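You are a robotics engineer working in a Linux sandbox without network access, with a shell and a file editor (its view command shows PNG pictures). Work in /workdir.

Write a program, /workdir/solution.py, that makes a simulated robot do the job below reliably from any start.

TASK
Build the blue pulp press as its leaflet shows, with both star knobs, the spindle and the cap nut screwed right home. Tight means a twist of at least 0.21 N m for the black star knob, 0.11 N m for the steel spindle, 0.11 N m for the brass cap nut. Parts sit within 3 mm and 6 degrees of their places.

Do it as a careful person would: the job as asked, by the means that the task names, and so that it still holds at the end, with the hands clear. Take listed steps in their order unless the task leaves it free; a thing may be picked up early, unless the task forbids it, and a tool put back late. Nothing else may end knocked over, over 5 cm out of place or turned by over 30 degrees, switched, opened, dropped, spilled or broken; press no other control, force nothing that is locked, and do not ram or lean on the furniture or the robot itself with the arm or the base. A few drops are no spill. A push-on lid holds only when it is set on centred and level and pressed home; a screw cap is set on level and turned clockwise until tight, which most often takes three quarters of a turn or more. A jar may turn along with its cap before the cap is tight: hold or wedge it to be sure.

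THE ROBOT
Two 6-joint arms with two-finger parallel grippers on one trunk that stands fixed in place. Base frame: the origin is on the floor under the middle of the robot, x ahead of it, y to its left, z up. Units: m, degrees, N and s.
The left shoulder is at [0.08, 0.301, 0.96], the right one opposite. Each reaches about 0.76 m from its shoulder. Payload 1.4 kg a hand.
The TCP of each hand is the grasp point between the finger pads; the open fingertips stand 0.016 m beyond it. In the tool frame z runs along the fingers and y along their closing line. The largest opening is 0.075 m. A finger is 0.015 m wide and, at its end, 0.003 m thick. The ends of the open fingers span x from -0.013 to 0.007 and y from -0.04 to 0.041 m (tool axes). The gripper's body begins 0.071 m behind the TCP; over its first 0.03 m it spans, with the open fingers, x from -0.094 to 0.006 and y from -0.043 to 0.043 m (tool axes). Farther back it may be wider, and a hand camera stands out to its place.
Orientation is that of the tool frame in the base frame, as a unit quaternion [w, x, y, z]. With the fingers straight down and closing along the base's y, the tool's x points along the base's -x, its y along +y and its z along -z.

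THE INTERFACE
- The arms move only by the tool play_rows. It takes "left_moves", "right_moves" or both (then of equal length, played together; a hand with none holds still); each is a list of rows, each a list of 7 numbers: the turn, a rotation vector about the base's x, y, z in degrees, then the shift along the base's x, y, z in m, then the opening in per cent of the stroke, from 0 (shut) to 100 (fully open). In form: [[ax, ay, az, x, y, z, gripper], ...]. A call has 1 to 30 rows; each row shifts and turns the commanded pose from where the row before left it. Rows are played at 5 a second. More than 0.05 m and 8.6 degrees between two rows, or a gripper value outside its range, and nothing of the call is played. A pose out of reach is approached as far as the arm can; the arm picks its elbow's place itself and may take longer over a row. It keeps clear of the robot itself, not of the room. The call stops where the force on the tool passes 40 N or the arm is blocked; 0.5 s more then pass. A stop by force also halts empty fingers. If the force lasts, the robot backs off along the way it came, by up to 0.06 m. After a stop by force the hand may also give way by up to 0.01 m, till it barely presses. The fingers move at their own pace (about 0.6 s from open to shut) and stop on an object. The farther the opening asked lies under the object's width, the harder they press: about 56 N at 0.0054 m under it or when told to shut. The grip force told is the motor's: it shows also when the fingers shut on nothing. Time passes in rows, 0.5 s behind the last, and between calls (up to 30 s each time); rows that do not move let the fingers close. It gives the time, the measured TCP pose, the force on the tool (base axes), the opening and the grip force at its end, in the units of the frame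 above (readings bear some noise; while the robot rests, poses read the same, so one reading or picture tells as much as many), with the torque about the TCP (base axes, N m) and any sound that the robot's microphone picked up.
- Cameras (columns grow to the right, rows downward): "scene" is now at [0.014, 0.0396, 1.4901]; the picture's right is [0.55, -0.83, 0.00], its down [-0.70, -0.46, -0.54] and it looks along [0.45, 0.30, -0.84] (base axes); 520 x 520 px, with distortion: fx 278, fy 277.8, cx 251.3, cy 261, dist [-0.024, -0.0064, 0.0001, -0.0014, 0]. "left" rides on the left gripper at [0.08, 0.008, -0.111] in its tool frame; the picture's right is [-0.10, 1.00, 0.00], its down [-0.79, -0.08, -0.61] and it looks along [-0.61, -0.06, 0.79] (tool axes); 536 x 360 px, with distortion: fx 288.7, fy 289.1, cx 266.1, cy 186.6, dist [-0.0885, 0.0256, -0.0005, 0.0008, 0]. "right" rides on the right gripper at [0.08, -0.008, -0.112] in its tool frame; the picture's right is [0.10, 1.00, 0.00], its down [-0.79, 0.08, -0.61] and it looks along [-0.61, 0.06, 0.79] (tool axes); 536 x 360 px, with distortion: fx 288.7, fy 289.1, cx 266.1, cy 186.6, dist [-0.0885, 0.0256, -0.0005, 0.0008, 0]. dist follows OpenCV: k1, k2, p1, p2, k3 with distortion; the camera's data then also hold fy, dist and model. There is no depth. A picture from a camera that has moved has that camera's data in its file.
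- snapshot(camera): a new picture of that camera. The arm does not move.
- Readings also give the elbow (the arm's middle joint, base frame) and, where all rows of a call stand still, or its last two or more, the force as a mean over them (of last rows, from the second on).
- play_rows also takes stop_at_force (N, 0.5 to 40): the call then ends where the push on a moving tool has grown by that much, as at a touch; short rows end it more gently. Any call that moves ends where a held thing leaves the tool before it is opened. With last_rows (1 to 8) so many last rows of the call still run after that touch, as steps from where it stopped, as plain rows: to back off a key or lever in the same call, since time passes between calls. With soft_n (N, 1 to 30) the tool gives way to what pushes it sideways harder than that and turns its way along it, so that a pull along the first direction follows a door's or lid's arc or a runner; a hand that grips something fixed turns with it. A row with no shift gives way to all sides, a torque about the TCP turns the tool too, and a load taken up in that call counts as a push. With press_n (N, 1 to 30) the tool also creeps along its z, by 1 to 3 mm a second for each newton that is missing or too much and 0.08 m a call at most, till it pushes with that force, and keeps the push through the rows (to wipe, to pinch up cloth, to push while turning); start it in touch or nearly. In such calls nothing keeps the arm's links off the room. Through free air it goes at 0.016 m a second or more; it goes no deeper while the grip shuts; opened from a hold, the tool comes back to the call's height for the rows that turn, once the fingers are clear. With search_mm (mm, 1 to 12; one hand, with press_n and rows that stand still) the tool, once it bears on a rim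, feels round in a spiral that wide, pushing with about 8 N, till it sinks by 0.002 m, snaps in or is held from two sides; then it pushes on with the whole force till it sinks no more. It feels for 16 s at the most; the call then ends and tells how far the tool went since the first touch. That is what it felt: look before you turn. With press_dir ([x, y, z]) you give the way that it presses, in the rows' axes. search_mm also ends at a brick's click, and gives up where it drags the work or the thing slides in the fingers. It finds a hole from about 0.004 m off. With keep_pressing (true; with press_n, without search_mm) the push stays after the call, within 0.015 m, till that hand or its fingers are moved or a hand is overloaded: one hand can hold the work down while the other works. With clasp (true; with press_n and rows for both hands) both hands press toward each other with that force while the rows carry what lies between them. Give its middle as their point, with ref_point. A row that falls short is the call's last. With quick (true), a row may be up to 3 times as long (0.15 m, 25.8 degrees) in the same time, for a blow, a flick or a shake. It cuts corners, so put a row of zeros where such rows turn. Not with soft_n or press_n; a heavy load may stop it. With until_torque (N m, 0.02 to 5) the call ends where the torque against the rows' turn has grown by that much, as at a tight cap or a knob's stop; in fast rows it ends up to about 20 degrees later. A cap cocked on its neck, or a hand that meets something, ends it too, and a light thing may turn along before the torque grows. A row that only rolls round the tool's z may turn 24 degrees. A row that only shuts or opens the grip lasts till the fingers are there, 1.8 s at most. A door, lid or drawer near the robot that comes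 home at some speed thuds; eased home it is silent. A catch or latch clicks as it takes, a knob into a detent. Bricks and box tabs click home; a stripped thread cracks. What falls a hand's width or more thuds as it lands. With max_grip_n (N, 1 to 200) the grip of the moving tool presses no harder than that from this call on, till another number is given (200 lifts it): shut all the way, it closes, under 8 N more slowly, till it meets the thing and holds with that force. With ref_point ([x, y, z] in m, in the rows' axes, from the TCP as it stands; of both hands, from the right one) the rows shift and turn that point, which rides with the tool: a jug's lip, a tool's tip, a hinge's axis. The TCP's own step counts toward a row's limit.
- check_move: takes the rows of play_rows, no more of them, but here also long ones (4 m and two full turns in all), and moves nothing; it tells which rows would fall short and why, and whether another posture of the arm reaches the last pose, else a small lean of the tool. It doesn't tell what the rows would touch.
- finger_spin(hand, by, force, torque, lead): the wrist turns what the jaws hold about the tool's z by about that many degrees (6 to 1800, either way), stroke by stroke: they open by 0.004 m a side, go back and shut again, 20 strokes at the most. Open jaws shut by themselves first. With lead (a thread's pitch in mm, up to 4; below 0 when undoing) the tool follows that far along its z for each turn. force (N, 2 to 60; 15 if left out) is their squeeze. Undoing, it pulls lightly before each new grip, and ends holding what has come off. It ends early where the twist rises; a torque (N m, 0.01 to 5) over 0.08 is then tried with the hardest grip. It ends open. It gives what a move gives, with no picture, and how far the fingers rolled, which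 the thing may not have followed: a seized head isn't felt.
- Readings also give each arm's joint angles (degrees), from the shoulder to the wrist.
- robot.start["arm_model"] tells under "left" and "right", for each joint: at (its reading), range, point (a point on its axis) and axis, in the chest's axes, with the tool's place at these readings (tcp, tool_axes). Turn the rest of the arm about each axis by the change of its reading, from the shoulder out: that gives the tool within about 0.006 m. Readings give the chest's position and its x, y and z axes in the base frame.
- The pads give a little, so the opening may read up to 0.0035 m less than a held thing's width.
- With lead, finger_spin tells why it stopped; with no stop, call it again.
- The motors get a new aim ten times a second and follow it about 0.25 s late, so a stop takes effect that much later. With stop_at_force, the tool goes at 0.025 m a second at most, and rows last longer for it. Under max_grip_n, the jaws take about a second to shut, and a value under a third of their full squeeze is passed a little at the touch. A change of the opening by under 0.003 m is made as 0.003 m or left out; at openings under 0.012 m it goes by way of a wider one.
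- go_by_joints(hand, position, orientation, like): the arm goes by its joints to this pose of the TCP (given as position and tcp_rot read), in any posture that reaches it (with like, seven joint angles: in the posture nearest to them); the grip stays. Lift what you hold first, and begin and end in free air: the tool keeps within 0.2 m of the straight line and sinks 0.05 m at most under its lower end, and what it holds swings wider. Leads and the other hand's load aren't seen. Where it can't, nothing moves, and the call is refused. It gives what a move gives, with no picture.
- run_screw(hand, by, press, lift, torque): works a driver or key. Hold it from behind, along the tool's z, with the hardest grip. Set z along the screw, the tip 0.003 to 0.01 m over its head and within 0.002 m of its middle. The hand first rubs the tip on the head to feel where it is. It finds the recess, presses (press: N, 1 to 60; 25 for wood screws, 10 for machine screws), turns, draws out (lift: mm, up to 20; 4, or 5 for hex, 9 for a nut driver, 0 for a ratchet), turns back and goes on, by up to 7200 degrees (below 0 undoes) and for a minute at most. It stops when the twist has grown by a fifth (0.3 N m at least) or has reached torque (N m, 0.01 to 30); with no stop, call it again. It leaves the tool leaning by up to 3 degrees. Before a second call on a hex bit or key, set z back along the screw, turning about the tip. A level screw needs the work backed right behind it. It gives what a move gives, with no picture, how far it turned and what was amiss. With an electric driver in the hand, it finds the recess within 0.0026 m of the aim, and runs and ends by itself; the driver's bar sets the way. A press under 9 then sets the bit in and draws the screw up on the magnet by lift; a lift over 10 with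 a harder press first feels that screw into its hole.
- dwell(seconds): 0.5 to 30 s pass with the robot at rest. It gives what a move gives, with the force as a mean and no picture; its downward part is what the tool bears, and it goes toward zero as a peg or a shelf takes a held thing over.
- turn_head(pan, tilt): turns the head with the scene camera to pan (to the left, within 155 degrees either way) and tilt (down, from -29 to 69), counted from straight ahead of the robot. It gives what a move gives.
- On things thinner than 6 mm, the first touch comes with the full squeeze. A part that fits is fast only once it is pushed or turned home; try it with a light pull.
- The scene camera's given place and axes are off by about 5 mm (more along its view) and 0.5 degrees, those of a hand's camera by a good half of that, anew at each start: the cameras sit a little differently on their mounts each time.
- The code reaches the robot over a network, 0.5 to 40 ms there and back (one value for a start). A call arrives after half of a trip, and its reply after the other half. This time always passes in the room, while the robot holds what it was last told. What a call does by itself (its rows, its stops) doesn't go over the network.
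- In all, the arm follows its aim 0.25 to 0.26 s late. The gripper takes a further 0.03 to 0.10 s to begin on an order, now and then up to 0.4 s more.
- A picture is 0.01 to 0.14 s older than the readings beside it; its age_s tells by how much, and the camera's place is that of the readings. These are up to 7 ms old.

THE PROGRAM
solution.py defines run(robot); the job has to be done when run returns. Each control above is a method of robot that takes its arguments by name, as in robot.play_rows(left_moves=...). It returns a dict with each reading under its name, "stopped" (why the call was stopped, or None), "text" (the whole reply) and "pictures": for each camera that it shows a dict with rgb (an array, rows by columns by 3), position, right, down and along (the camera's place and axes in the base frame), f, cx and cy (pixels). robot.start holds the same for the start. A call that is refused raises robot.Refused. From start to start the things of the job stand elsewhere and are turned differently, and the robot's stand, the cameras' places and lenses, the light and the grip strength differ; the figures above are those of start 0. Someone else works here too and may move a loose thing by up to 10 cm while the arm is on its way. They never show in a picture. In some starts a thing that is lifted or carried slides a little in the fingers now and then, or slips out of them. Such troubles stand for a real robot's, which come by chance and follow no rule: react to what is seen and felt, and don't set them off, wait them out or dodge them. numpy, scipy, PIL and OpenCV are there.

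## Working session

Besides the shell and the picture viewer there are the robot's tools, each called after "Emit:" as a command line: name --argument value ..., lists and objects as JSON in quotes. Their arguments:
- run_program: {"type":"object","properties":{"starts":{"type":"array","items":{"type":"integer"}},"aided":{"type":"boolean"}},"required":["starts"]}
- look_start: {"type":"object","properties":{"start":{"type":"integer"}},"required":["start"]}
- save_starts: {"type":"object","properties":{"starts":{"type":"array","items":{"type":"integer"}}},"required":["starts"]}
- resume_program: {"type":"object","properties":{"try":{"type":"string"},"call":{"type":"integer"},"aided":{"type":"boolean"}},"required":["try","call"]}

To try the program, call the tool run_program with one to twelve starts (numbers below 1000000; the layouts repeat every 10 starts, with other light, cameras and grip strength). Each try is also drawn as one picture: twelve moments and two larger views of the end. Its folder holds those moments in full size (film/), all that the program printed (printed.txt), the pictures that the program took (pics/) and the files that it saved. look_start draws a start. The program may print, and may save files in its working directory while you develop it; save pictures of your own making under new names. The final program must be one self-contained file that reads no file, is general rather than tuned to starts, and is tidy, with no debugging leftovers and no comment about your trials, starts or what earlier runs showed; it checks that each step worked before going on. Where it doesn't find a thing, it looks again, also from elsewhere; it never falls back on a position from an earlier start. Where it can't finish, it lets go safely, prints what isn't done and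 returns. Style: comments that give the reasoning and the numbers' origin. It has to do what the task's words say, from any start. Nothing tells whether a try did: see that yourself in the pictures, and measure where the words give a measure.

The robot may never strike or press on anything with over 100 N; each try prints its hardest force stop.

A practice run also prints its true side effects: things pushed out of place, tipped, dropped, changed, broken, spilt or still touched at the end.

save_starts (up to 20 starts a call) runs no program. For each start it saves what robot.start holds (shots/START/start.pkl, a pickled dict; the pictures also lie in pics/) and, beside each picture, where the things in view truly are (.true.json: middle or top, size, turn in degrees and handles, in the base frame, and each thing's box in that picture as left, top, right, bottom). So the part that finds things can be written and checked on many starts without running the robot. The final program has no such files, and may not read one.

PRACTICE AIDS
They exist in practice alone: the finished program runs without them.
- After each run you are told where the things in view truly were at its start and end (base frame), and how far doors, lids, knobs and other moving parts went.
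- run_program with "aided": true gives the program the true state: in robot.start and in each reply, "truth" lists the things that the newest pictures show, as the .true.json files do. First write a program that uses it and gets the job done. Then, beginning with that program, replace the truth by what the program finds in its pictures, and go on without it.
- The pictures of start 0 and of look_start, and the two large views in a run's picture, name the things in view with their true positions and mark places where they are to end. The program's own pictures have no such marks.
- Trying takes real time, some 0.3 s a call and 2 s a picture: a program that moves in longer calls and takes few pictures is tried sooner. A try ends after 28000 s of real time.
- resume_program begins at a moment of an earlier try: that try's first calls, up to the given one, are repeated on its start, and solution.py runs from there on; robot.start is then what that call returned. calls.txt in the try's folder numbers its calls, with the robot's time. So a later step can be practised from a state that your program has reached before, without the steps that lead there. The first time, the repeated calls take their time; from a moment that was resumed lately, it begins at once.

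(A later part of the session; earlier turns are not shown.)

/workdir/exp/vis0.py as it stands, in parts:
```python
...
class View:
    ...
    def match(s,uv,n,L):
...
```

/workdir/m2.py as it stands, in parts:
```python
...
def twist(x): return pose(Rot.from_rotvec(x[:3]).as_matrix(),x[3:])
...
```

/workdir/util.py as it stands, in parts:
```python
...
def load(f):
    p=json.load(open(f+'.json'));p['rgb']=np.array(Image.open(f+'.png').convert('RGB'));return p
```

View /workdir/pics/a.png

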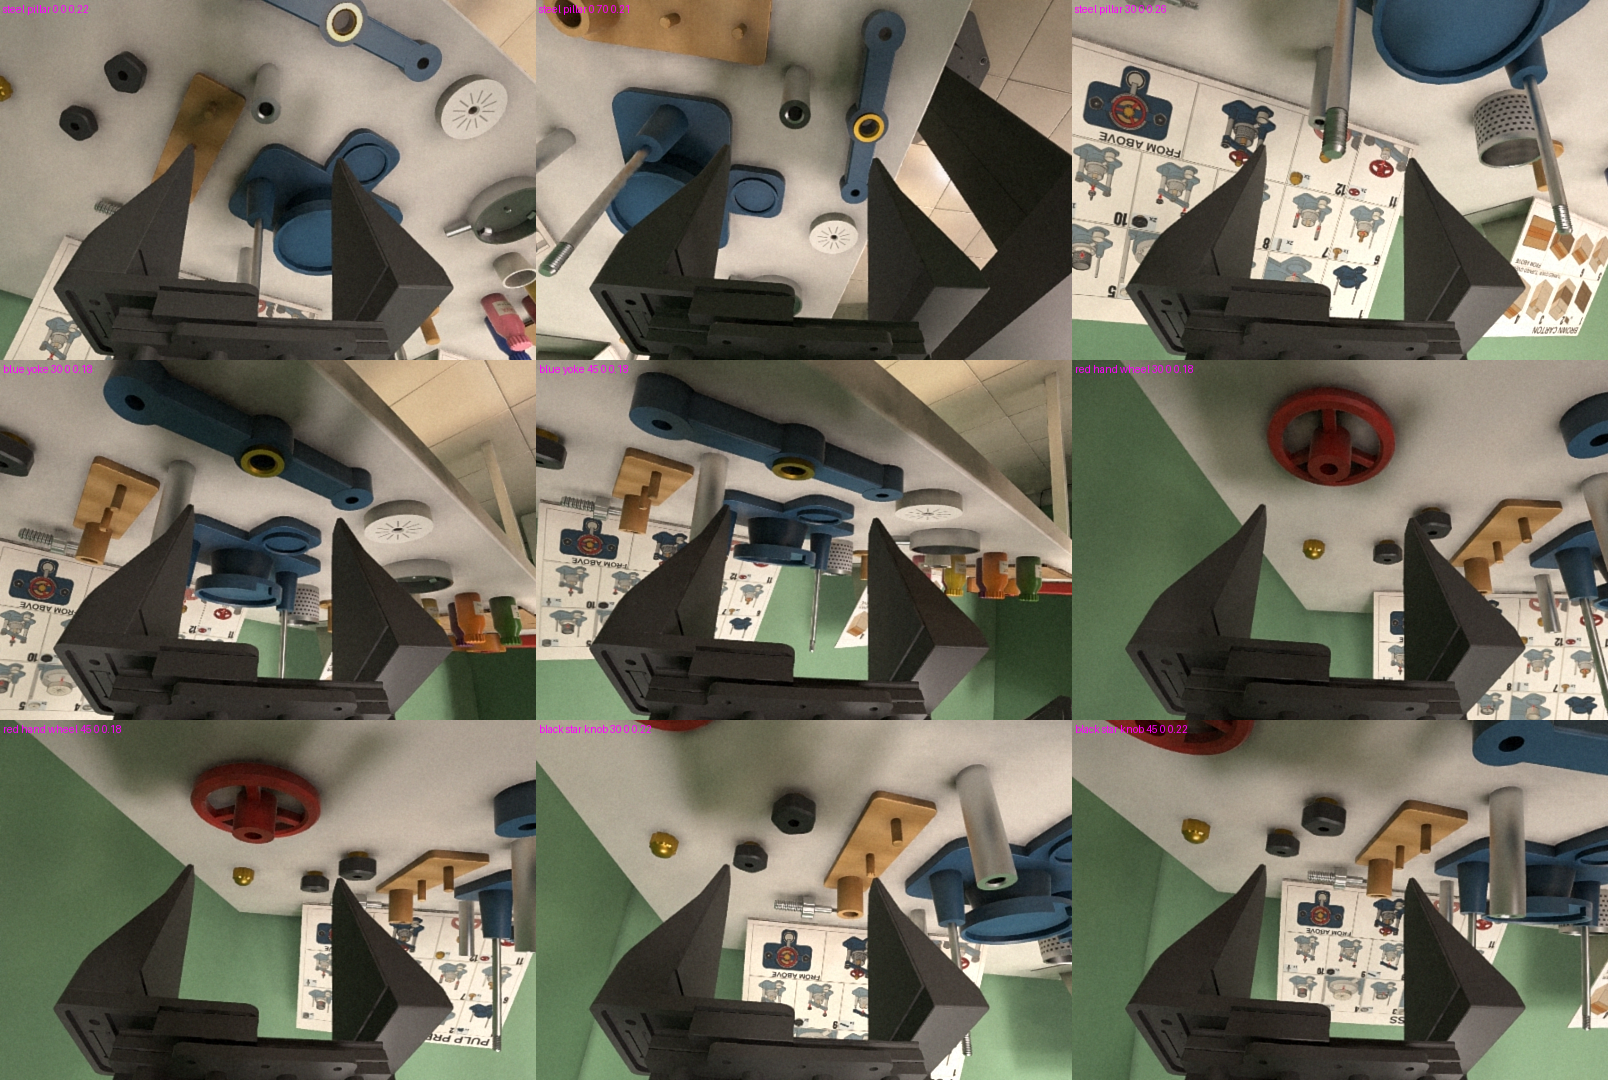

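View /workdir/pics/b.png

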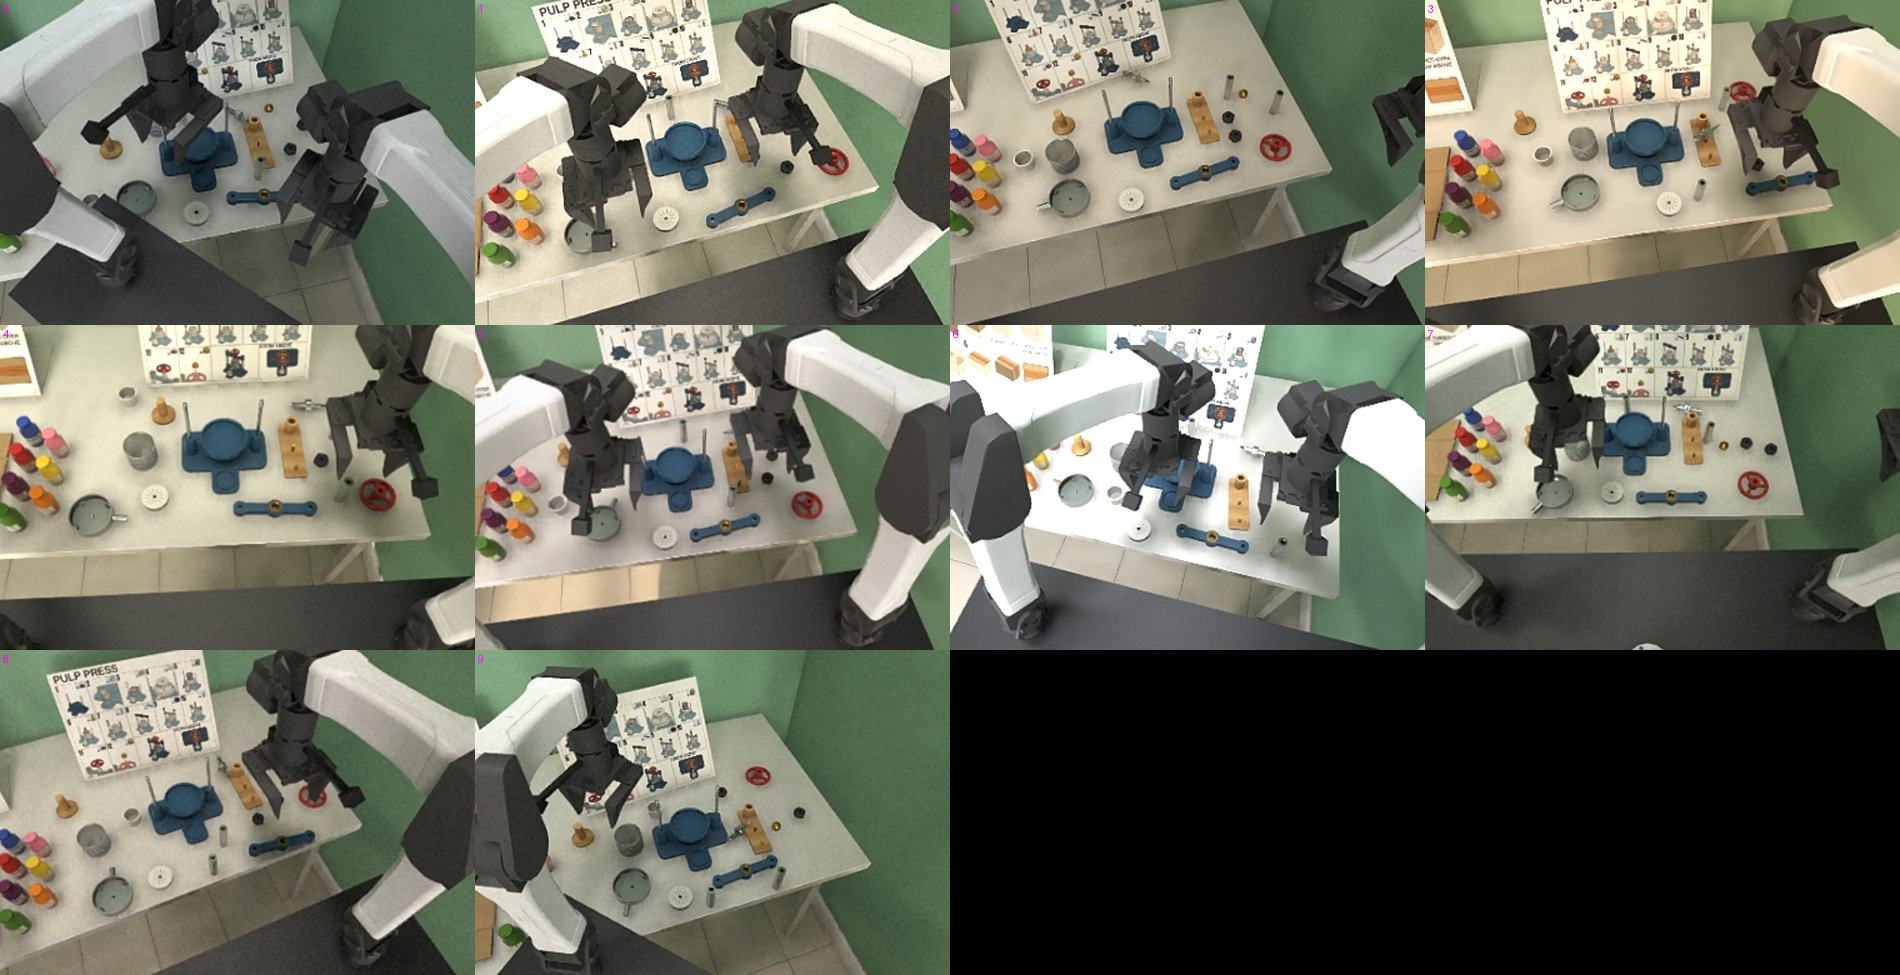

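```bash
mkdir -p /workdir/src /workdir/old && cd /workdir && cp solution.py old/friction_exp.py && cat > src/10_shapes.py <<'E'
"""Builds the blue pulp press in the order of its leaflet.

Lengths are in m and angles in degrees, but shapes are drawn up in mm. A pose is a
4 x 4 matrix; most functions also take whole stacks of them.
"""
import itertools

import cv2
import numpy as np
from scipy.optimize import least_squares
from scipy.spatial import ConvexHull
from scipy.spatial.transform import Rotation

MM = 0.001


# ---------------------------------------------------------------------------- poses

def shift(x=0.0, y=0.0, z=0.0):
    x, y, z = np.broadcast_arrays(x, y, z)
    T = np.tile(np.eye(4), x.shape + (1, 1))
    T[..., :3, 3] = np.stack([x, y, z], -1)
    return T


def turn(axis, degrees):
    a = np.radians(degrees)
    i, j = {"x": (1, 2), "y": (2, 0), "z": (0, 1)}[axis]
    T = np.tile(np.eye(4), np.shape(a) + (1, 1))
    T[..., i, i] = T[..., j, j] = np.cos(a)
    T[..., j, i], T[..., i, j] = np.sin(a), -np.sin(a)
    return T


def pose(R, p):
    T = shift(*np.moveaxis(np.asarray(p, float), -1, 0))
    T[..., :3, :3] = R
    return T


def inverse(T):
    R = np.swapaxes(T[..., :3, :3], -1, -2)
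    return pose(R, -(R @ T[..., :3, 3:])[..., 0])


def carried(T, points):
    """Points of the frame T, in the frame that T is given in."""
    moved = np.asarray(points) @ np.swapaxes(T[..., :3, :3], -1, -2)
    return moved + (T[..., :3, 3] if np.ndim(points) == 1 else T[..., None, :3, 3])


def nudged(T, twist):
    """T turned about its own origin (twist[:3]) and shifted (twist[3:]), in outer axes."""
    R = Rotation.from_rotvec(twist[..., :3], degrees=True).as_matrix()
    return pose(R @ T[..., :3, :3], T[..., :3, 3] + twist[..., 3:])


def gap(A, B):
    """The twist that takes pose A to pose B."""
    R = B[..., :3, :3] @ np.swapaxes(A[..., :3, :3], -1, -2)
    return np.concatenate([Rotation.from_matrix(R).as_rotvec(degrees=True),
                           B[..., :3, 3] - A[..., :3, 3]], -1)


def norm(v):
    return np.sqrt(np.sum(np.square(v), -1))


def unit(v):
    return v / (norm(v)[..., None] + 1e-12)


def bearing(v):
    return np.degrees(np.arctan2(v[..., 1], v[..., 0]))


def wrapped(angle, period=360):
    return (angle + period / 2) % period - period / 2


def lean(T):
    """Angle between a pose's z and the vertical."""
    return np.degrees(np.arccos(np.clip(T[..., 2, 2], -1, 1)))


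def grid(*axes):
    return [a.ravel() for a in np.meshgrid(*axes, indexing="ij")]


class Frame:
    """A pose that may ride on another: a part on the press or in a hand, a hand's camera."""

    def __init__(self, local, parent=None):
        self.local, self.parent = local, parent

    @property
    def T(self):
        return self.local if self.parent is None else self.parent.T @ self.local

    @T.setter
    def T(self, T):
        self.local = T if self.parent is None else inverse(self.parent.T) @ T

    def attach(self, parent):
        T, self.parent = self.T, parent
        self.T = T

    def chain(self):
        return [self] + (self.parent.chain() if self.parent else [])


# --------------------------------------------------------------------------- solids
# One description of each thing serves for its edges in a picture, for what it hides
# and for the room that the arms have to leave it.

EDGE_STEP = 2 * MM      # about 3 px in a hand's close view: samples are near independent


def steps(length, least=2):
    """Evenly spread fractions along an edge."""
    n = max(least, int(length / EDGE_STEP))
    return (np.arange(n)[:, None] + 0.5) / n


class Tube:
    """A cylinder or cone about z. `seen` lists the edges worth matching: the rims at its
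    bottom and top, the bore's rims over and under, and the sides."""

    def __init__(self, z0, z1, r, bore=0, top=None, at=np.eye(4), seen="btous"):
        self.z0, self.z1, self.r0, self.bore = z0 * MM, z1 * MM, r * MM, bore * MM
        self.r1 = self.r0 if top is None else top * MM
        self.at, self.seen = at, seen

    def radius(self, z):
        return self.r0 + (self.r1 - self.r0) * (z - self.z0) / (self.z1 - self.z0)

    @staticmethod
    def ring(r, z):
        a = 2 * np.pi * steps(2 * np.pi * r, 12)
        c, s = np.cos(a), np.sin(a)
        return np.c_[r * c, r * s, z + 0 * a], np.c_[-s, c, 0 * a]

    def rims(self):
        for key, r, z in (("b", self.r0, self.z0), ("t", self.r1, self.z1),
                          ("o", self.bore, self.z1), ("u", self.bore, self.z0)):
            if key in self.seen and r > 0:
                yield self.ring(r, z)

    def skin(self):
        heights = np.linspace(self.z0, self.z1, 2 + int((self.z1 - self.z0) / (15 * MM)))
        return np.concatenate([self.ring(self.radius(z), z)[0][::4] for z in heights])

    def sides(self, eye):
        r, d = self.radius(eye[2]), norm(eye[:2])
        if "s" in self.seen and abs(r) < d:
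            for a in np.arctan2(eye[1], eye[0]) + np.array([-1, 1]) * np.arccos(r / d):
                u = np.array([np.cos(a), np.sin(a)])
                yield segment(np.r_[self.r0 * u, self.z0], np.r_[self.r1 * u, self.z1])

    def blocks(self, P, D, slack):
        """Whether the segments from P to P + D run through it, deeper than `slack`."""
        dz = np.where(np.abs(D[:, 2]) < 1e-9, 1e-9, D[:, 2])
        ends = (np.array([[self.z0 + slack], [self.z1 - slack]]) - P[:, 2]) / dz
        t0, t1 = np.maximum(ends.min(0), 0), np.minimum(ends.max(0), 1)
        p, d = P[:, :2], D[:, :2]
        nearest = np.clip(-(p * d).sum(1) / ((d * d).sum(1) + 1e-15), t0, t1)
        t = np.stack([t0, nearest, t1])
        r = norm(p + d * t[..., None])
        inside = (r < self.radius(P[:, 2] + t * dz) - slack).any(0)
        return (t1 > t0) & inside & (r.max(0) > (self.bore + slack if self.bore else -1))

    def distance(self, P):
        r, z = norm(P[:, :2]), P[:, 2]
        aside = r - self.radius(np.clip(z, self.z0, self.z1))
        return outside(np.maximum(aside, self.bore - r) if self.bore else aside,
                       np.maximum(z - self.z1, self.z0 - z))


class Hull:
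    """The convex body round some points, with no edges to match."""

    def __init__(self, corners, at=np.eye(4)):
        self.corners, self.at = np.array(corners) * MM, at
        self.planes = np.unique(ConvexHull(self.corners).equations.round(9), axis=0)

    def rims(self):
        return ()

    def sides(self, eye):
        return ()

    def skin(self):
        return self.corners

    def blocks(self, P, D, slack):
        rate = D @ self.planes[:, :3].T
        rate[np.abs(rate) < 1e-9] = 1e-9
        t = -(P @ self.planes[:, :3].T + self.planes[:, 3] + slack) / rate
        return np.where(rate < 0, t, 0).max(1) < np.where(rate > 0, t, 1).min(1).clip(None, 1)

    def distance(self, P):
        return (P @ self.planes[:, :3].T + self.planes[:, 3]).max(1)


class Prism(Hull):
    """A convex outline drawn up along z."""

    def __init__(self, z0, z1, outline, at=np.eye(4), seen="bts"):
        super().__init__([(x, y, z) for z in (z0, z1) for x, y in outline], at)
        self.loops, self.seen = self.corners.reshape(2, -1, 3), seen

    def rims(self):
        for key, loop in zip("bt", self.loops):
            if key in self.seen:
                sides = np.roll(loop, -1, 0) - loop
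                run = np.r_[0, np.cumsum(norm(sides))]
                along = steps(run[-1])[:, 0] * run[-1]
                i = np.searchsorted(run, along) - 1
                yield loop[i] + unit(sides[i]) * (along - run[i])[:, None], unit(sides[i])

    def sides(self, eye):
        if "s" in self.seen:
            low, high = self.loops
            a = wrapped(bearing(low - eye) - bearing(low.mean(0) - eye))
            for i in (a.argmin(), a.argmax()):
                yield segment(low[i], high[i])

    def skin(self):
        return np.concatenate([self.corners] + [P[::5] for P, _ in self.rims()])


class Outline(Hull):
    """A line of edges that hides nothing."""

    def __init__(self, corners, at=np.eye(4)):
        self.corners, self.at = np.array(corners) * MM, at

    def rims(self):
        return [segment(a, b) for a, b in zip(self.corners, self.corners[1:])]

    def blocks(self, P, D, slack):
        return np.zeros(len(P), bool)

    def distance(self, P):
        return np.ones(len(P))


def segment(a, b):
    t = steps(norm(b - a))
    return a + t * (b - a), np.tile(unit(b - a), (len(t), 1))


def outside(a, b):
    """Distance from a body, given the distances across it and along it."""
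    return np.where((a > 0) & (b > 0), np.hypot(a, b), np.maximum(a, b))


def rounded(centres, r):
    """Outline round circles of radius r whose centres are listed anticlockwise."""
    c = np.array(centres, float)
    facing = bearing(np.roll(c, -1, 0) - c) - 90
    points = []
    for centre, start, end in zip(c, np.roll(facing, 1), facing):
        a = np.radians(start + np.linspace(0, (end - start) % 360, 5))
        points += list(centre + r * np.c_[np.cos(a), np.sin(a)])
    return points


def box(x0, x1, y0, y1, r=0):
    corners = [(x1 - r, y0 + r), (x1 - r, y1 - r), (x0 + r, y1 - r), (x0 + r, y0 + r)]
    return rounded(corners, r) if r else corners


def at(x=0, y=0, z=0):
    return shift(x * MM, y * MM, z * MM)


class Shape:
    """Solids that make up one rigid thing."""

    def __init__(self, *solids):
        self.solids = [(s, inverse(s.at)) for s in solids]
        self.skin = np.concatenate([carried(s.at, s.skin()) for s in solids])
        self.centre = (self.skin.min(0) + self.skin.max(0)) / 2
        self.radius = norm(self.skin - self.centre).max()
        self.rims = [(np.zeros((0, 3)),) * 2]
        for s in solids:
            middle = s.skin().mean(0)[2]
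            for P, tangent in s.rims():
                # Where a rim only runs through a neighbouring solid there is no edge.
                probe = carried(s.at, P + [0, 0, MM] * np.sign(middle - P[:, 2:]))
                open_ = np.ones(len(P), bool)
                for other, back in self.solids:
                    if other is not s:
                        open_ &= other.distance(carried(back, probe)) > -0.1 * MM
                self.rims.append((carried(s.at, P[open_]), tangent[open_] @ s.at[:3, :3].T))

    def edges(self, eye):
        """Points on its edges as seen from `eye`, and the edges' directions there."""
        found = list(self.rims)
        for s, back in self.solids:
            found += [(carried(s.at, P), tangent @ s.at[:3, :3].T)
                      for P, tangent in s.sides(carried(back, eye))]
        return [np.concatenate(a) for a in zip(*found)]

    def hides(self, P, eye):
        hidden = np.zeros(len(P), bool)
        near = np.flatnonzero(passing(P, eye, self.centre[None])[:, 0] < self.radius + MM)
        for s, back in self.solids if len(near) else ():
            Q = carried(back, P[near])
            hidden[near] |= s.blocks(Q, carried(back, eye) - Q, 0.3 * MM)
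        return hidden

    def distance(self, P):
        return np.min([s.distance(carried(back, P)) for s, back in self.solids], 0)


def passing(P, eye, centres):
    """How near the lines of sight from `eye` to the points P pass the centres."""
    D, C = P - eye, centres - eye
    along, length = D @ C.T, (D * D).sum(1)[:, None] + 1e-12
    t = np.clip(along / length, 0, 1)
    return np.sqrt(np.maximum((C * C).sum(1) - 2 * t * along + t * t * length, 0))


class Thing(Frame):
    def __init__(self, name, shape, T, parent=None):
        super().__init__(T, parent)
        self.name, self.shape = name, shape

    def hides(self, P, eye):
        back = inverse(self.T)
        return self.shape.hides(carried(back, P), carried(back, eye))
E
cat > src/20_parts.py <<'E'


# ------------------------------------------------------------------------ the press
# Sizes in mm, measured in close pictures of the parts. Each part's origin is the middle
# of its underside as it sits in the press. The base's x runs through both rods and its
# tongue points along -y.

RODS = (-75, 75)
ROD_TOP = 176
CUP_RING = -82.4

SHAPES = {
    "base": Shape(
        Prism(0, 11.5, box(-97.7, 97.7, -53.7, 53.7, 18), seen="bt"),
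        Prism(0, 11.5, box(-30.8, 30.8, -112.7, 0, 18), seen="bt"),
        Tube(11.5, 15, 24.5, 22.4, at=at(y=CUP_RING), seen="o"),
        Tube(11.5, 46, 39.2, top=30.3, seen="bs"),
        Tube(46, 52.5, 46.5, seen="t"),
        Tube(46, 60.3, 51.7, 46.3, seen="btos"),
        *[Tube(11.5, 62, 15.4, top=11.9, at=at(x)) for x in RODS],
        *[Tube(62, ROD_TOP, 3.85, at=at(x), seen="ts") for x in RODS]),
    "cup": Shape(Tube(0, 32, 21.5, 19.7, top=23, seen="btos"), Tube(0, 2, 19.7, seen="")),
    "dish": Shape(
        Tube(0, 22, 46, 43, seen="btos"), Tube(0, 4, 43, seen="t"), Tube(4, 13, 3, seen="s"),
        Tube(45, 74, 7, at=at(z=8) @ turn("x", 90), seen="ts"),
        *[Prism(4, 12, box(35, 43, -4, 4), at=turn("z", a), seen="")
          for a in (45, 135, 225, 315)]),
    "disc": Shape(Tube(0, 14, 29, 4.1)),
    "basket": Shape(Tube(0, 60, 34, 31)),
    "ram": Shape(Tube(0, 8, 30), Tube(8, 60, 10.6)),
    "pillar": Shape(Tube(0, 80, 10, 5.3)),
    "yoke": Shape(
        Prism(0, 18, box(-66, -10, -10, 10), seen="bt"),
        Prism(0, 18, box(10, 66, -10, 10), seen="bt"),
        Tube(0, 18, 17.9, 8, seen="bts"), Tube(18, 22, 13, 9, seen="btos"),
        *[Tube(0, 18, 14.9, 4.5, at=at(x)) for x in RODS]),
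    "knob": Shape(
        Prism(7, 21, rounded([(11.5 * np.sin(a), -11.5 * np.cos(a))
                              for a in np.radians(range(0, 360, 72))], 5)),
        Tube(0, 7, 9, seen="bs"), Tube(20.5, 21, 4, seen="t")),
    "spindle": Shape(
        Tube(0, 36, 6.7, seen="bs"), Tube(36, 52, 14.5), Tube(52, 75.5, 5, seen="ts"),
        Tube(75.5, 86, 3, seen="ts")),
    "wheel": Shape(Tube(0, 8, 40, 31), Tube(0, 24, 13, 5.4, seen="tos")),
    "nut": Shape(Tube(0, 11, 12, seen="bs"), Tube(11, 16, 10.5, top=8, seen="s"),
                 Tube(16, 19.5, 8, top=3, seen="s")),
    "holder": Shape(
        Prism(0, 7.5, box(-26, 26, -75, 75, 6), seen="bt"),
        Tube(7.5, 47, 14, 8, at=at(y=52), seen="btos"),
        *[Tube(7.5, 30, 3.5, at=at(y=y), seen="") for y in (-4, -54)]),
}
E
cat > src/30_kinematics.py <<'E'


# ----------------------------------------------------------------------- the arms' build
# From robot.start["arm_model"]. Of the seven joints that are read, the third never moves;
# the other six are: swing, shoulder, elbow, and the wrist's pitch, yaw and roll.
# `side` is 1 for the left arm and -1 for the right, its mirror image.

SIDES = {"left": 1, "right": -1}
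LOWEST = np.array([-148, -88, 2, -88, 2, -118.0])
HIGHEST = np.array([173, 118, 175, 88, 178, 118.0])
UPPER_ARM, FOREARM, WRIST = 0.264, np.hypot(0.245, 0.06), 0.074
CROOK = np.degrees(np.arctan2(0.06, 0.245))     # the elbow's reading with the arm straight
TOOL = shift(0.044, 0, 0.1663)                  # the TCP, from where yaw and roll axes meet
STIFFNESS = np.radians([80, 80, 80, 10, 10, 10])    # N m a degree, from force against lag
DOWN = turn("y", 180)                           # fingers down, camera towards -x
WIDEST = 0.075


def shoulder(side):
    return np.array([0.06, 0.3 * side, 0.96])


def links(side, q):
    """The frames that follow the six joints. Each link lies along its frame's z."""
    q = np.moveaxis(q, -1, 0)
    swing = shift(*shoulder(side)) @ turn("z", -side * q[0])
    upper = swing @ shift(0.02) @ turn("y", q[1])
    fore = upper @ shift(z=UPPER_ARM) @ turn("y", q[2] - CROOK)
    pitch = fore @ shift(z=FOREARM) @ turn("y", q[3] + CROOK)
    yaw = pitch @ shift(z=WRIST) @ turn("x", -side * (q[4] - 90))
    return swing, upper, fore, pitch, yaw, yaw @ turn("z", -side * q[5])


def tool_pose(side, q):
    return links(side, q)[5] @ TOOL


def jacobian(side, q, point=None):
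    """The tool's twist (at `point`, else at the TCP) for one degree of each joint."""
    frames = links(side, q)
    point = (frames[5] @ TOOL)[:3, 3] if point is None else point
    columns = []
    for T, axis, sign in zip(frames, (2, 1, 1, 1, 0, 2), (-side, 1, 1, 1, -side, -side)):
        w = sign * T[:3, axis]
        columns.append(np.r_[w, np.radians(np.cross(w, point - T[:3, 3]))])
    return np.array(columns).T


def joints_for(side, T):
    """Joint angles for a tool pose, elbow up. Out of reach, the arm comes out straight."""
    x, z = T[..., :3, 0], T[..., :3, 2]
    wrist = (T @ inverse(TOOL))[..., :3, 3] - shoulder(side)
    swing = turn("z", bearing(wrist))
    out, across = swing[..., :3, 0], swing[..., :3, 1]
    pitch = np.arctan2((z * out).sum(-1), z[..., 2]) % (2 * np.pi)
    a = norm(wrist[..., :2]) - 0.02 - WRIST * np.sin(pitch)
    b = wrist[..., 2] - WRIST * np.cos(pitch)
    bend = np.arccos(np.clip((a * a + b * b - UPPER_ARM ** 2 - FOREARM ** 2)
                             / (2 * UPPER_ARM * FOREARM), -1, 1))
    lift = np.arctan2(a, b) - np.arctan2(FOREARM * np.sin(bend),
                                         UPPER_ARM + FOREARM * np.cos(bend))
    yaw = np.arccos(np.clip(-side * (z * across).sum(-1), -1, 1))
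    x0 = (swing @ turn("y", np.degrees(pitch)))[..., :3, 0]
    roll = -side * np.arctan2((np.cross(x0, x) * z).sum(-1), (x0 * x).sum(-1))
    lift, bend, pitch, yaw, roll = np.degrees([lift, bend, pitch, yaw, roll])
    return np.stack([-side * bearing(wrist), lift, bend + CROOK,
                     pitch - lift - bend - CROOK, yaw, roll], -1)


def leeway(q):
    """Degrees to the nearest joint limit. An elbow within 10 degrees of straight counts as
    one, for there the robot's own solution strays, and so does a wrist near gimbal lock."""
    low = np.maximum(LOWEST, [-180, -180, CROOK + 10, -180, 15, -180])
    high = np.minimum(HIGHEST, [180, 180, 180, 180, 165, 180])
    return np.minimum(q - low, high - q).min(-1)


# The hand in its tool frame, in mm, measured in pictures. A finger is a wedge; its sections
# are (z, back edge's x, thickness), and its front face lies at x = 7.
FINGER = [(16, -6, 3), (-12, -30, 7.5), (-54, -67, 25), (-70, -80, 25)]
# The left hand's finger outlines as its camera sees them, y counted from each pad's face.
FINGER_OUTLINES = {
    -1: [(-38, -1.1, -22.4), (-5.6, 0.6, 13.9), (5.7, 0, 16.3), (7.1, -2.2, 15.7),
         (7.1, -7.1, -11.6), (6.9, -24.8, -53.4), (7, -24.7, -61)],
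    1: [(-29.8, 1, -13.6), (-5.9, 0.2, 14.9), (5.5, 0.6, 17.1), (6.8, 2.9, 16.5),
        (7.2, 7.6, -11.7), (6.5, 24, -49.2), (4.7, 25.3, -66)]}


def hand_shape(opening):
    """Fingers and rail, for what they hide."""
    solids = [Prism(-90, -66, box(-94, 8, -50, 50), seen="")]
    for sign in (-1, 1):
        for pair in zip(FINGER, FINGER[1:]):
            solids.append(Hull([(x, sign * y, z) for z, back, thick in pair
                                for x in (back - 1, 8) for y in (0, thick + 1)],
                               shift(y=sign * opening / 2)))
    return Shape(*solids)


def finger_outlines(side, opening):
    return Shape(*[Outline(np.array(line) * [1, side, 1], shift(y=sign * side * opening / 2))
                   for sign, line in FINGER_OUTLINES.items()])


def finger_balls(opening):
    balls = []
    for z in (14, 7, -1, -11, -23, -37, -51, -63):
        back, thick = (np.interp(-z, [-f[0] for f in FINGER], [f[i] for f in FINGER])
                       for i in (1, 2))
        r = max(thick / 2, 2)
        for x in np.linspace(back + r, 7 - r, 3 if z > 5 else 4):
            balls += [(x, sign * (opening / MM / 2 + r), z, r) for sign in (-1, 1)]
    return np.array(balls) * MM


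def body_balls(side):
    """Balls (x, y, z, radius) that cover the arm short of its fingers, link by link."""
    hand = [(x, y, -80, 13) for x in (-4, -24, -44, -64, -84) for y in (-34, -12, 12, 34)]
    hand += [(-44, 0, -105, 30), (-44, 0, -135, 30), (-82, 0, -97, 16),
             (87, 8 * side, -120, 19), (62, 6 * side, -123, 8), (45, 4 * side, -124, 8),
             (28, 3 * side, -125, 8), (10, 0, -125, 10)]
    upper = [(0, 0, z, 48) for z in range(0, 270, 66)]
    fore = [(-58 * (1 - z / 252), 0, z, 40) for z in range(0, 250, 50)] + [(0, 0, 252, 43)]
    pitch = [(0, 0, 74, 35), (-55, 0, 74, 37), (-45, 0, 30, 30)]
    return [np.array(b) * MM for b in (upper, fore, pitch, hand)]


def arm_balls(side, q, extra=np.zeros((0, 4))):
    """The arm as balls in the base frame, with `extra` ones that ride on the tool."""
    frames = links(side, q)
    upper, fore, pitch, hand = body_balls(side)
    groups = [(frames[1], upper), (frames[2], fore), (frames[3], pitch),
              (frames[5] @ TOOL, np.r_[hand, extra])]
    return (np.concatenate([carried(T, b[:, :3]) for T, b in groups], -2),
            np.concatenate([b[:, 3] for _, b in groups]))


# The robot's own trunk: the beam that carries both shoulders and the post of its head.
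TRUNK = Thing("trunk", Shape(Prism(700, 905, box(-70, 155, -430, 430), seen=""),
                             Tube(900, 1450, 45, at=at(-30), seen="")), np.eye(4))
E
python3 - <<'E'
import numpy as np,pickle
src=''.join(open('/workdir/src/'+f).read() for f in ['10_shapes.py','20_parts.py','30_kinematics.py'])
G={};exec(src,G)
O={};exec(open('/workdir/exp/lib0.py').read(),O)
rng=np.random.default_rng(0)
for h,s in G['SIDES'].items():
    for k in range(3):
        q=np.array([20,30,70,40,90,0])+rng.uniform(-30,30,6)
        p,R,J=O['fk'](h,q,True);T=G['tool_pose'](s,q)
        J2=G['jacobian'](s,q)
        print(abs(T[:3,3]-p).max(),abs(T[:3,:3]-R).max(),abs(G['joints_for'](s,T)-q).max(),abs(J2[:3]-J[3:]).max(),abs(np.degrees(J2[3:])-J[:3]).max())
print({k:(len(s.skin),sum(len(r[0]) for r in s.rims)) for k,s in G['SHAPES'].items()})
st=pickle.load(open('/workdir/shots/3/start.pkl','rb'));print(st['arm_model']['left'])
E
cat runs/006_start1/solution.py | tail -32; cat runs/008_start4/solution.py | tail -30; cat runs/008_start4/calls.txt | head -5
```

```text
0.0 1.6653345369377348e-16 9.947598300641403e-14 1.1102230246251565e-16 8.326672684688674e-17
1.1102230246251565e-16 2.220446049250313e-16 1.4210854715202004e-14 2.220446049250313e-16 1.1102230246251565e-16
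6.938893903907228e-18 2.220446049250313e-16 4.618527782440651e-14 1.942890293094024e-16 1.6653345369377348e-16
1.1102230246251565e-16 3.3306690738754696e-16 9.947598300641403e-14 2.220446049250313e-16 1.6653345369377348e-16
1.1102230246251565e-16 2.7755575615628914e-16 7.105427357601002e-15 2.7755575615628914e-16 1.6653345369377348e-16
2.220446049250313e-16 2.220446049250313e-16 1.4210854715202004e-14 2.220446049250313e-16 1.942890293094024e-16
{'base': (728, 1528), 'cup': (103, 200), 'dish': (232, 579), 'disc': (46, 206), 'basket': (162, 406), 'ram': (93, 254), 'pillar': (56, 94), 'yoke': (214, 580), 'knob': (90, 126), 'spindle': (78, 138), 'wheel': (94, 500), 'nut': (45, 37), 'holder': (182, 503)}
{'at': [-18.91, 7.03, 0.0, 100.66, 73.7, 90.69, -18.02], 'range': [[-148.0, 173.0], [-88.0, 118.0], [0.0, 0.0], [2.0, 175.0], [-88.0, 88.0], [2.0, 178.0], [-118.0, 118.0]], 'point': [[0.06, 0.3, -0.0409], [0.0789, 0.3065, 0.0], [0.0789, 0.3065, 0.0], [0.1095, 0.3169, 0.262], [0.3476, 0.3985, 0.2447], [0.3832, 0.4107, 0.1698], [0.3449, 0.3981, 0.1354]], 'axis': [[0.0, 0.0, -1.0], [-0.3242, 0.946, 0.0], [0.0, 0.0, 0.0], [-0.3242, 0.946, 0.0], [-0.3242, 0.946, 0.0], [0.9457, 0.3241, -0.0244], [0.027, -0.0035, 0.9996]], 'slides': [False, False, False, False, False, False, False], 'tcp': [0.2974, 0.3978, 0.0057], 'tool_axes': [[-0.9995, -0.0156, 0.027], [-0.0155, 0.9999, 0.0039], [-0.027, 0.0035, -0.9996]]}
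        k=0
        while ik(h,q,R)[1]<2 and k<20:q=q-e*0.005;k+=1
        return q
    p0,R0=b.cmd[h]
    b.go(h,high(p0,R0),quiet=True,step=0.04)
    b.go(h,high(p,R),R,quiet=True,step=0.04,ang=8)
    r=b.go(h,p,R,quiet=True,wait=2)
    if r['stopped']:print(tag,r['stopped'])
    b.snap(h,f'{tag} {tilt} {dyaw} {d:.2f}')
def run(robot):
    b=Bot(robot);T=robot.start['truth'];O=obstacles(T)
    h='right'
    b.go('left',[0.28,0.3,0.97])
    # gripper pictures from the scene camera and from the left hand
    Rl=Rz(-90)@Ry(-50)@DOWN
    b.go('left',[0.3,0.1,0.98],Rl)
    for a in [-45,0,45,90,135]:
        b.go(h,[0.3,-0.12,0.93],Rz(a)@DOWN)
        b.snap('left')
    b.go(h,[0.3,-0.12,0.93],DOWN)
    b.go('left',[0.28,0.3,0.97],DOWN)
    R=Rz(13)@Ry(-10)@DOWN
    b.go(h,[0.45,-0.192,0.95],R)
    b.go(h,[0.47,-0.192,0.875],R)
    b.go(h,[0.517,-0.192,0.875],R);b.snap(h)
    b.go(h,[0.517,-0.192,0.875],R,g=0,wait=5);b.snap(h)
    for i in range(8):
        r=b.go(h,b.cmd[h][0]+[-0.01,0,0],stop_at_force=15)
        print([ (t['centre'],t['yaw'],t['tilt']) for t in b.snap('scene')['truth'] if 'press base' in t['name']])
        if r['stopped']:break
    b.go(h,b.cmd[h][0],g=100,wait=5)
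    b.save()
    S=np.array([0.06,0.3*s,0.96]);d=lambda t:e*np.sin(t)+u*np.cos(t)
    p2=S+0.02*e;p3=p2+L1*d(a[1]);p4=p3+L2*d(a[1]+a[2]-np.radians(A2));pit=a[1]+a[2]+a[3];W=p4+0.074*d(pit)
    x0=d(pit+np.pi/2);z=d(pit)*np.sin(a[4])-s*n*np.cos(a[4])
    x=x0*np.cos(a[5])-s*np.cross(z,x0)*np.sin(a[5]);R=np.c_[x,np.cross(z,x),z]
    p=W+0.044*x+0.1663*z
    if not full:return p,R
    ax=np.array([-s*u,n,n,n,-s*x0,-s*z]);ps=np.array([S,p2,p3,p4,W,W])
    return p,R,np.r_[np.cross(ax,p-ps).T,ax.T]
def jgo(b,h,q,g=None,wait=0,step=6,**kw):
    p0,R0=b.cmd[h];q0=ik(h,p0,R0)[0]
    if g is not None:b.g[h]=g
    n=int(np.abs((q-q0)*[2,2,2,1.5,1,1]).max()/step)+1;rows=[]
    for i in range(1,n+1):
        p,R=fk(h,q0+(q-q0)*i/n);rows.append([*rv(R@R0.T),*(p-p0),b.g[h]]);p0,R0=p,R
    rows+=[[0]*6+[b.g[h]]]*wait
    for i in range(0,len(rows),30):b.r=b.robot.play_rows(**{h+'_moves':rows[i:i+30]},**kw)
    b.cmd[h]=(p0,R0)
    if 'reach' in b.r['text'] or b.r['stopped']:print(b.r['stopped'],[l for l in b.r['text'].split('\n') if 'reach' in l])
    return b.r
def run(robot):
    b=Bot(robot);D=[]
    for h,r,z,t in[('left',0.25,0.95,10),('right',0.53,0.98,33)]:
        s=SG[h]
        q0=ik(h,[0.06+r,0.3*s,z],Ry(-t)@DOWN)[0];jgo(b,h,q0,wait=4)
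        q=q0.copy()
        for d in [1]*12+[-1]*24+[1]*24+[0]*4:
            q=q+d*np.array([0.1,0.2,-0.2,0.15,0.15,0.15])
            rr=jgo(b,h,q,wait=2)
            D.append((h,r,q.copy(),b.pose(h),b.q(h),np.r_[rr[h+'_ft_force'],rr[h+'_moment']]))
    pickle.dump(D,open('fric.pkl','wb'))
1 3.1 s play_rows
2 4.3 s play_rows
3 5.4 s play_rows
4 6.5 s play_rows
5 7.6 s play_rows
```

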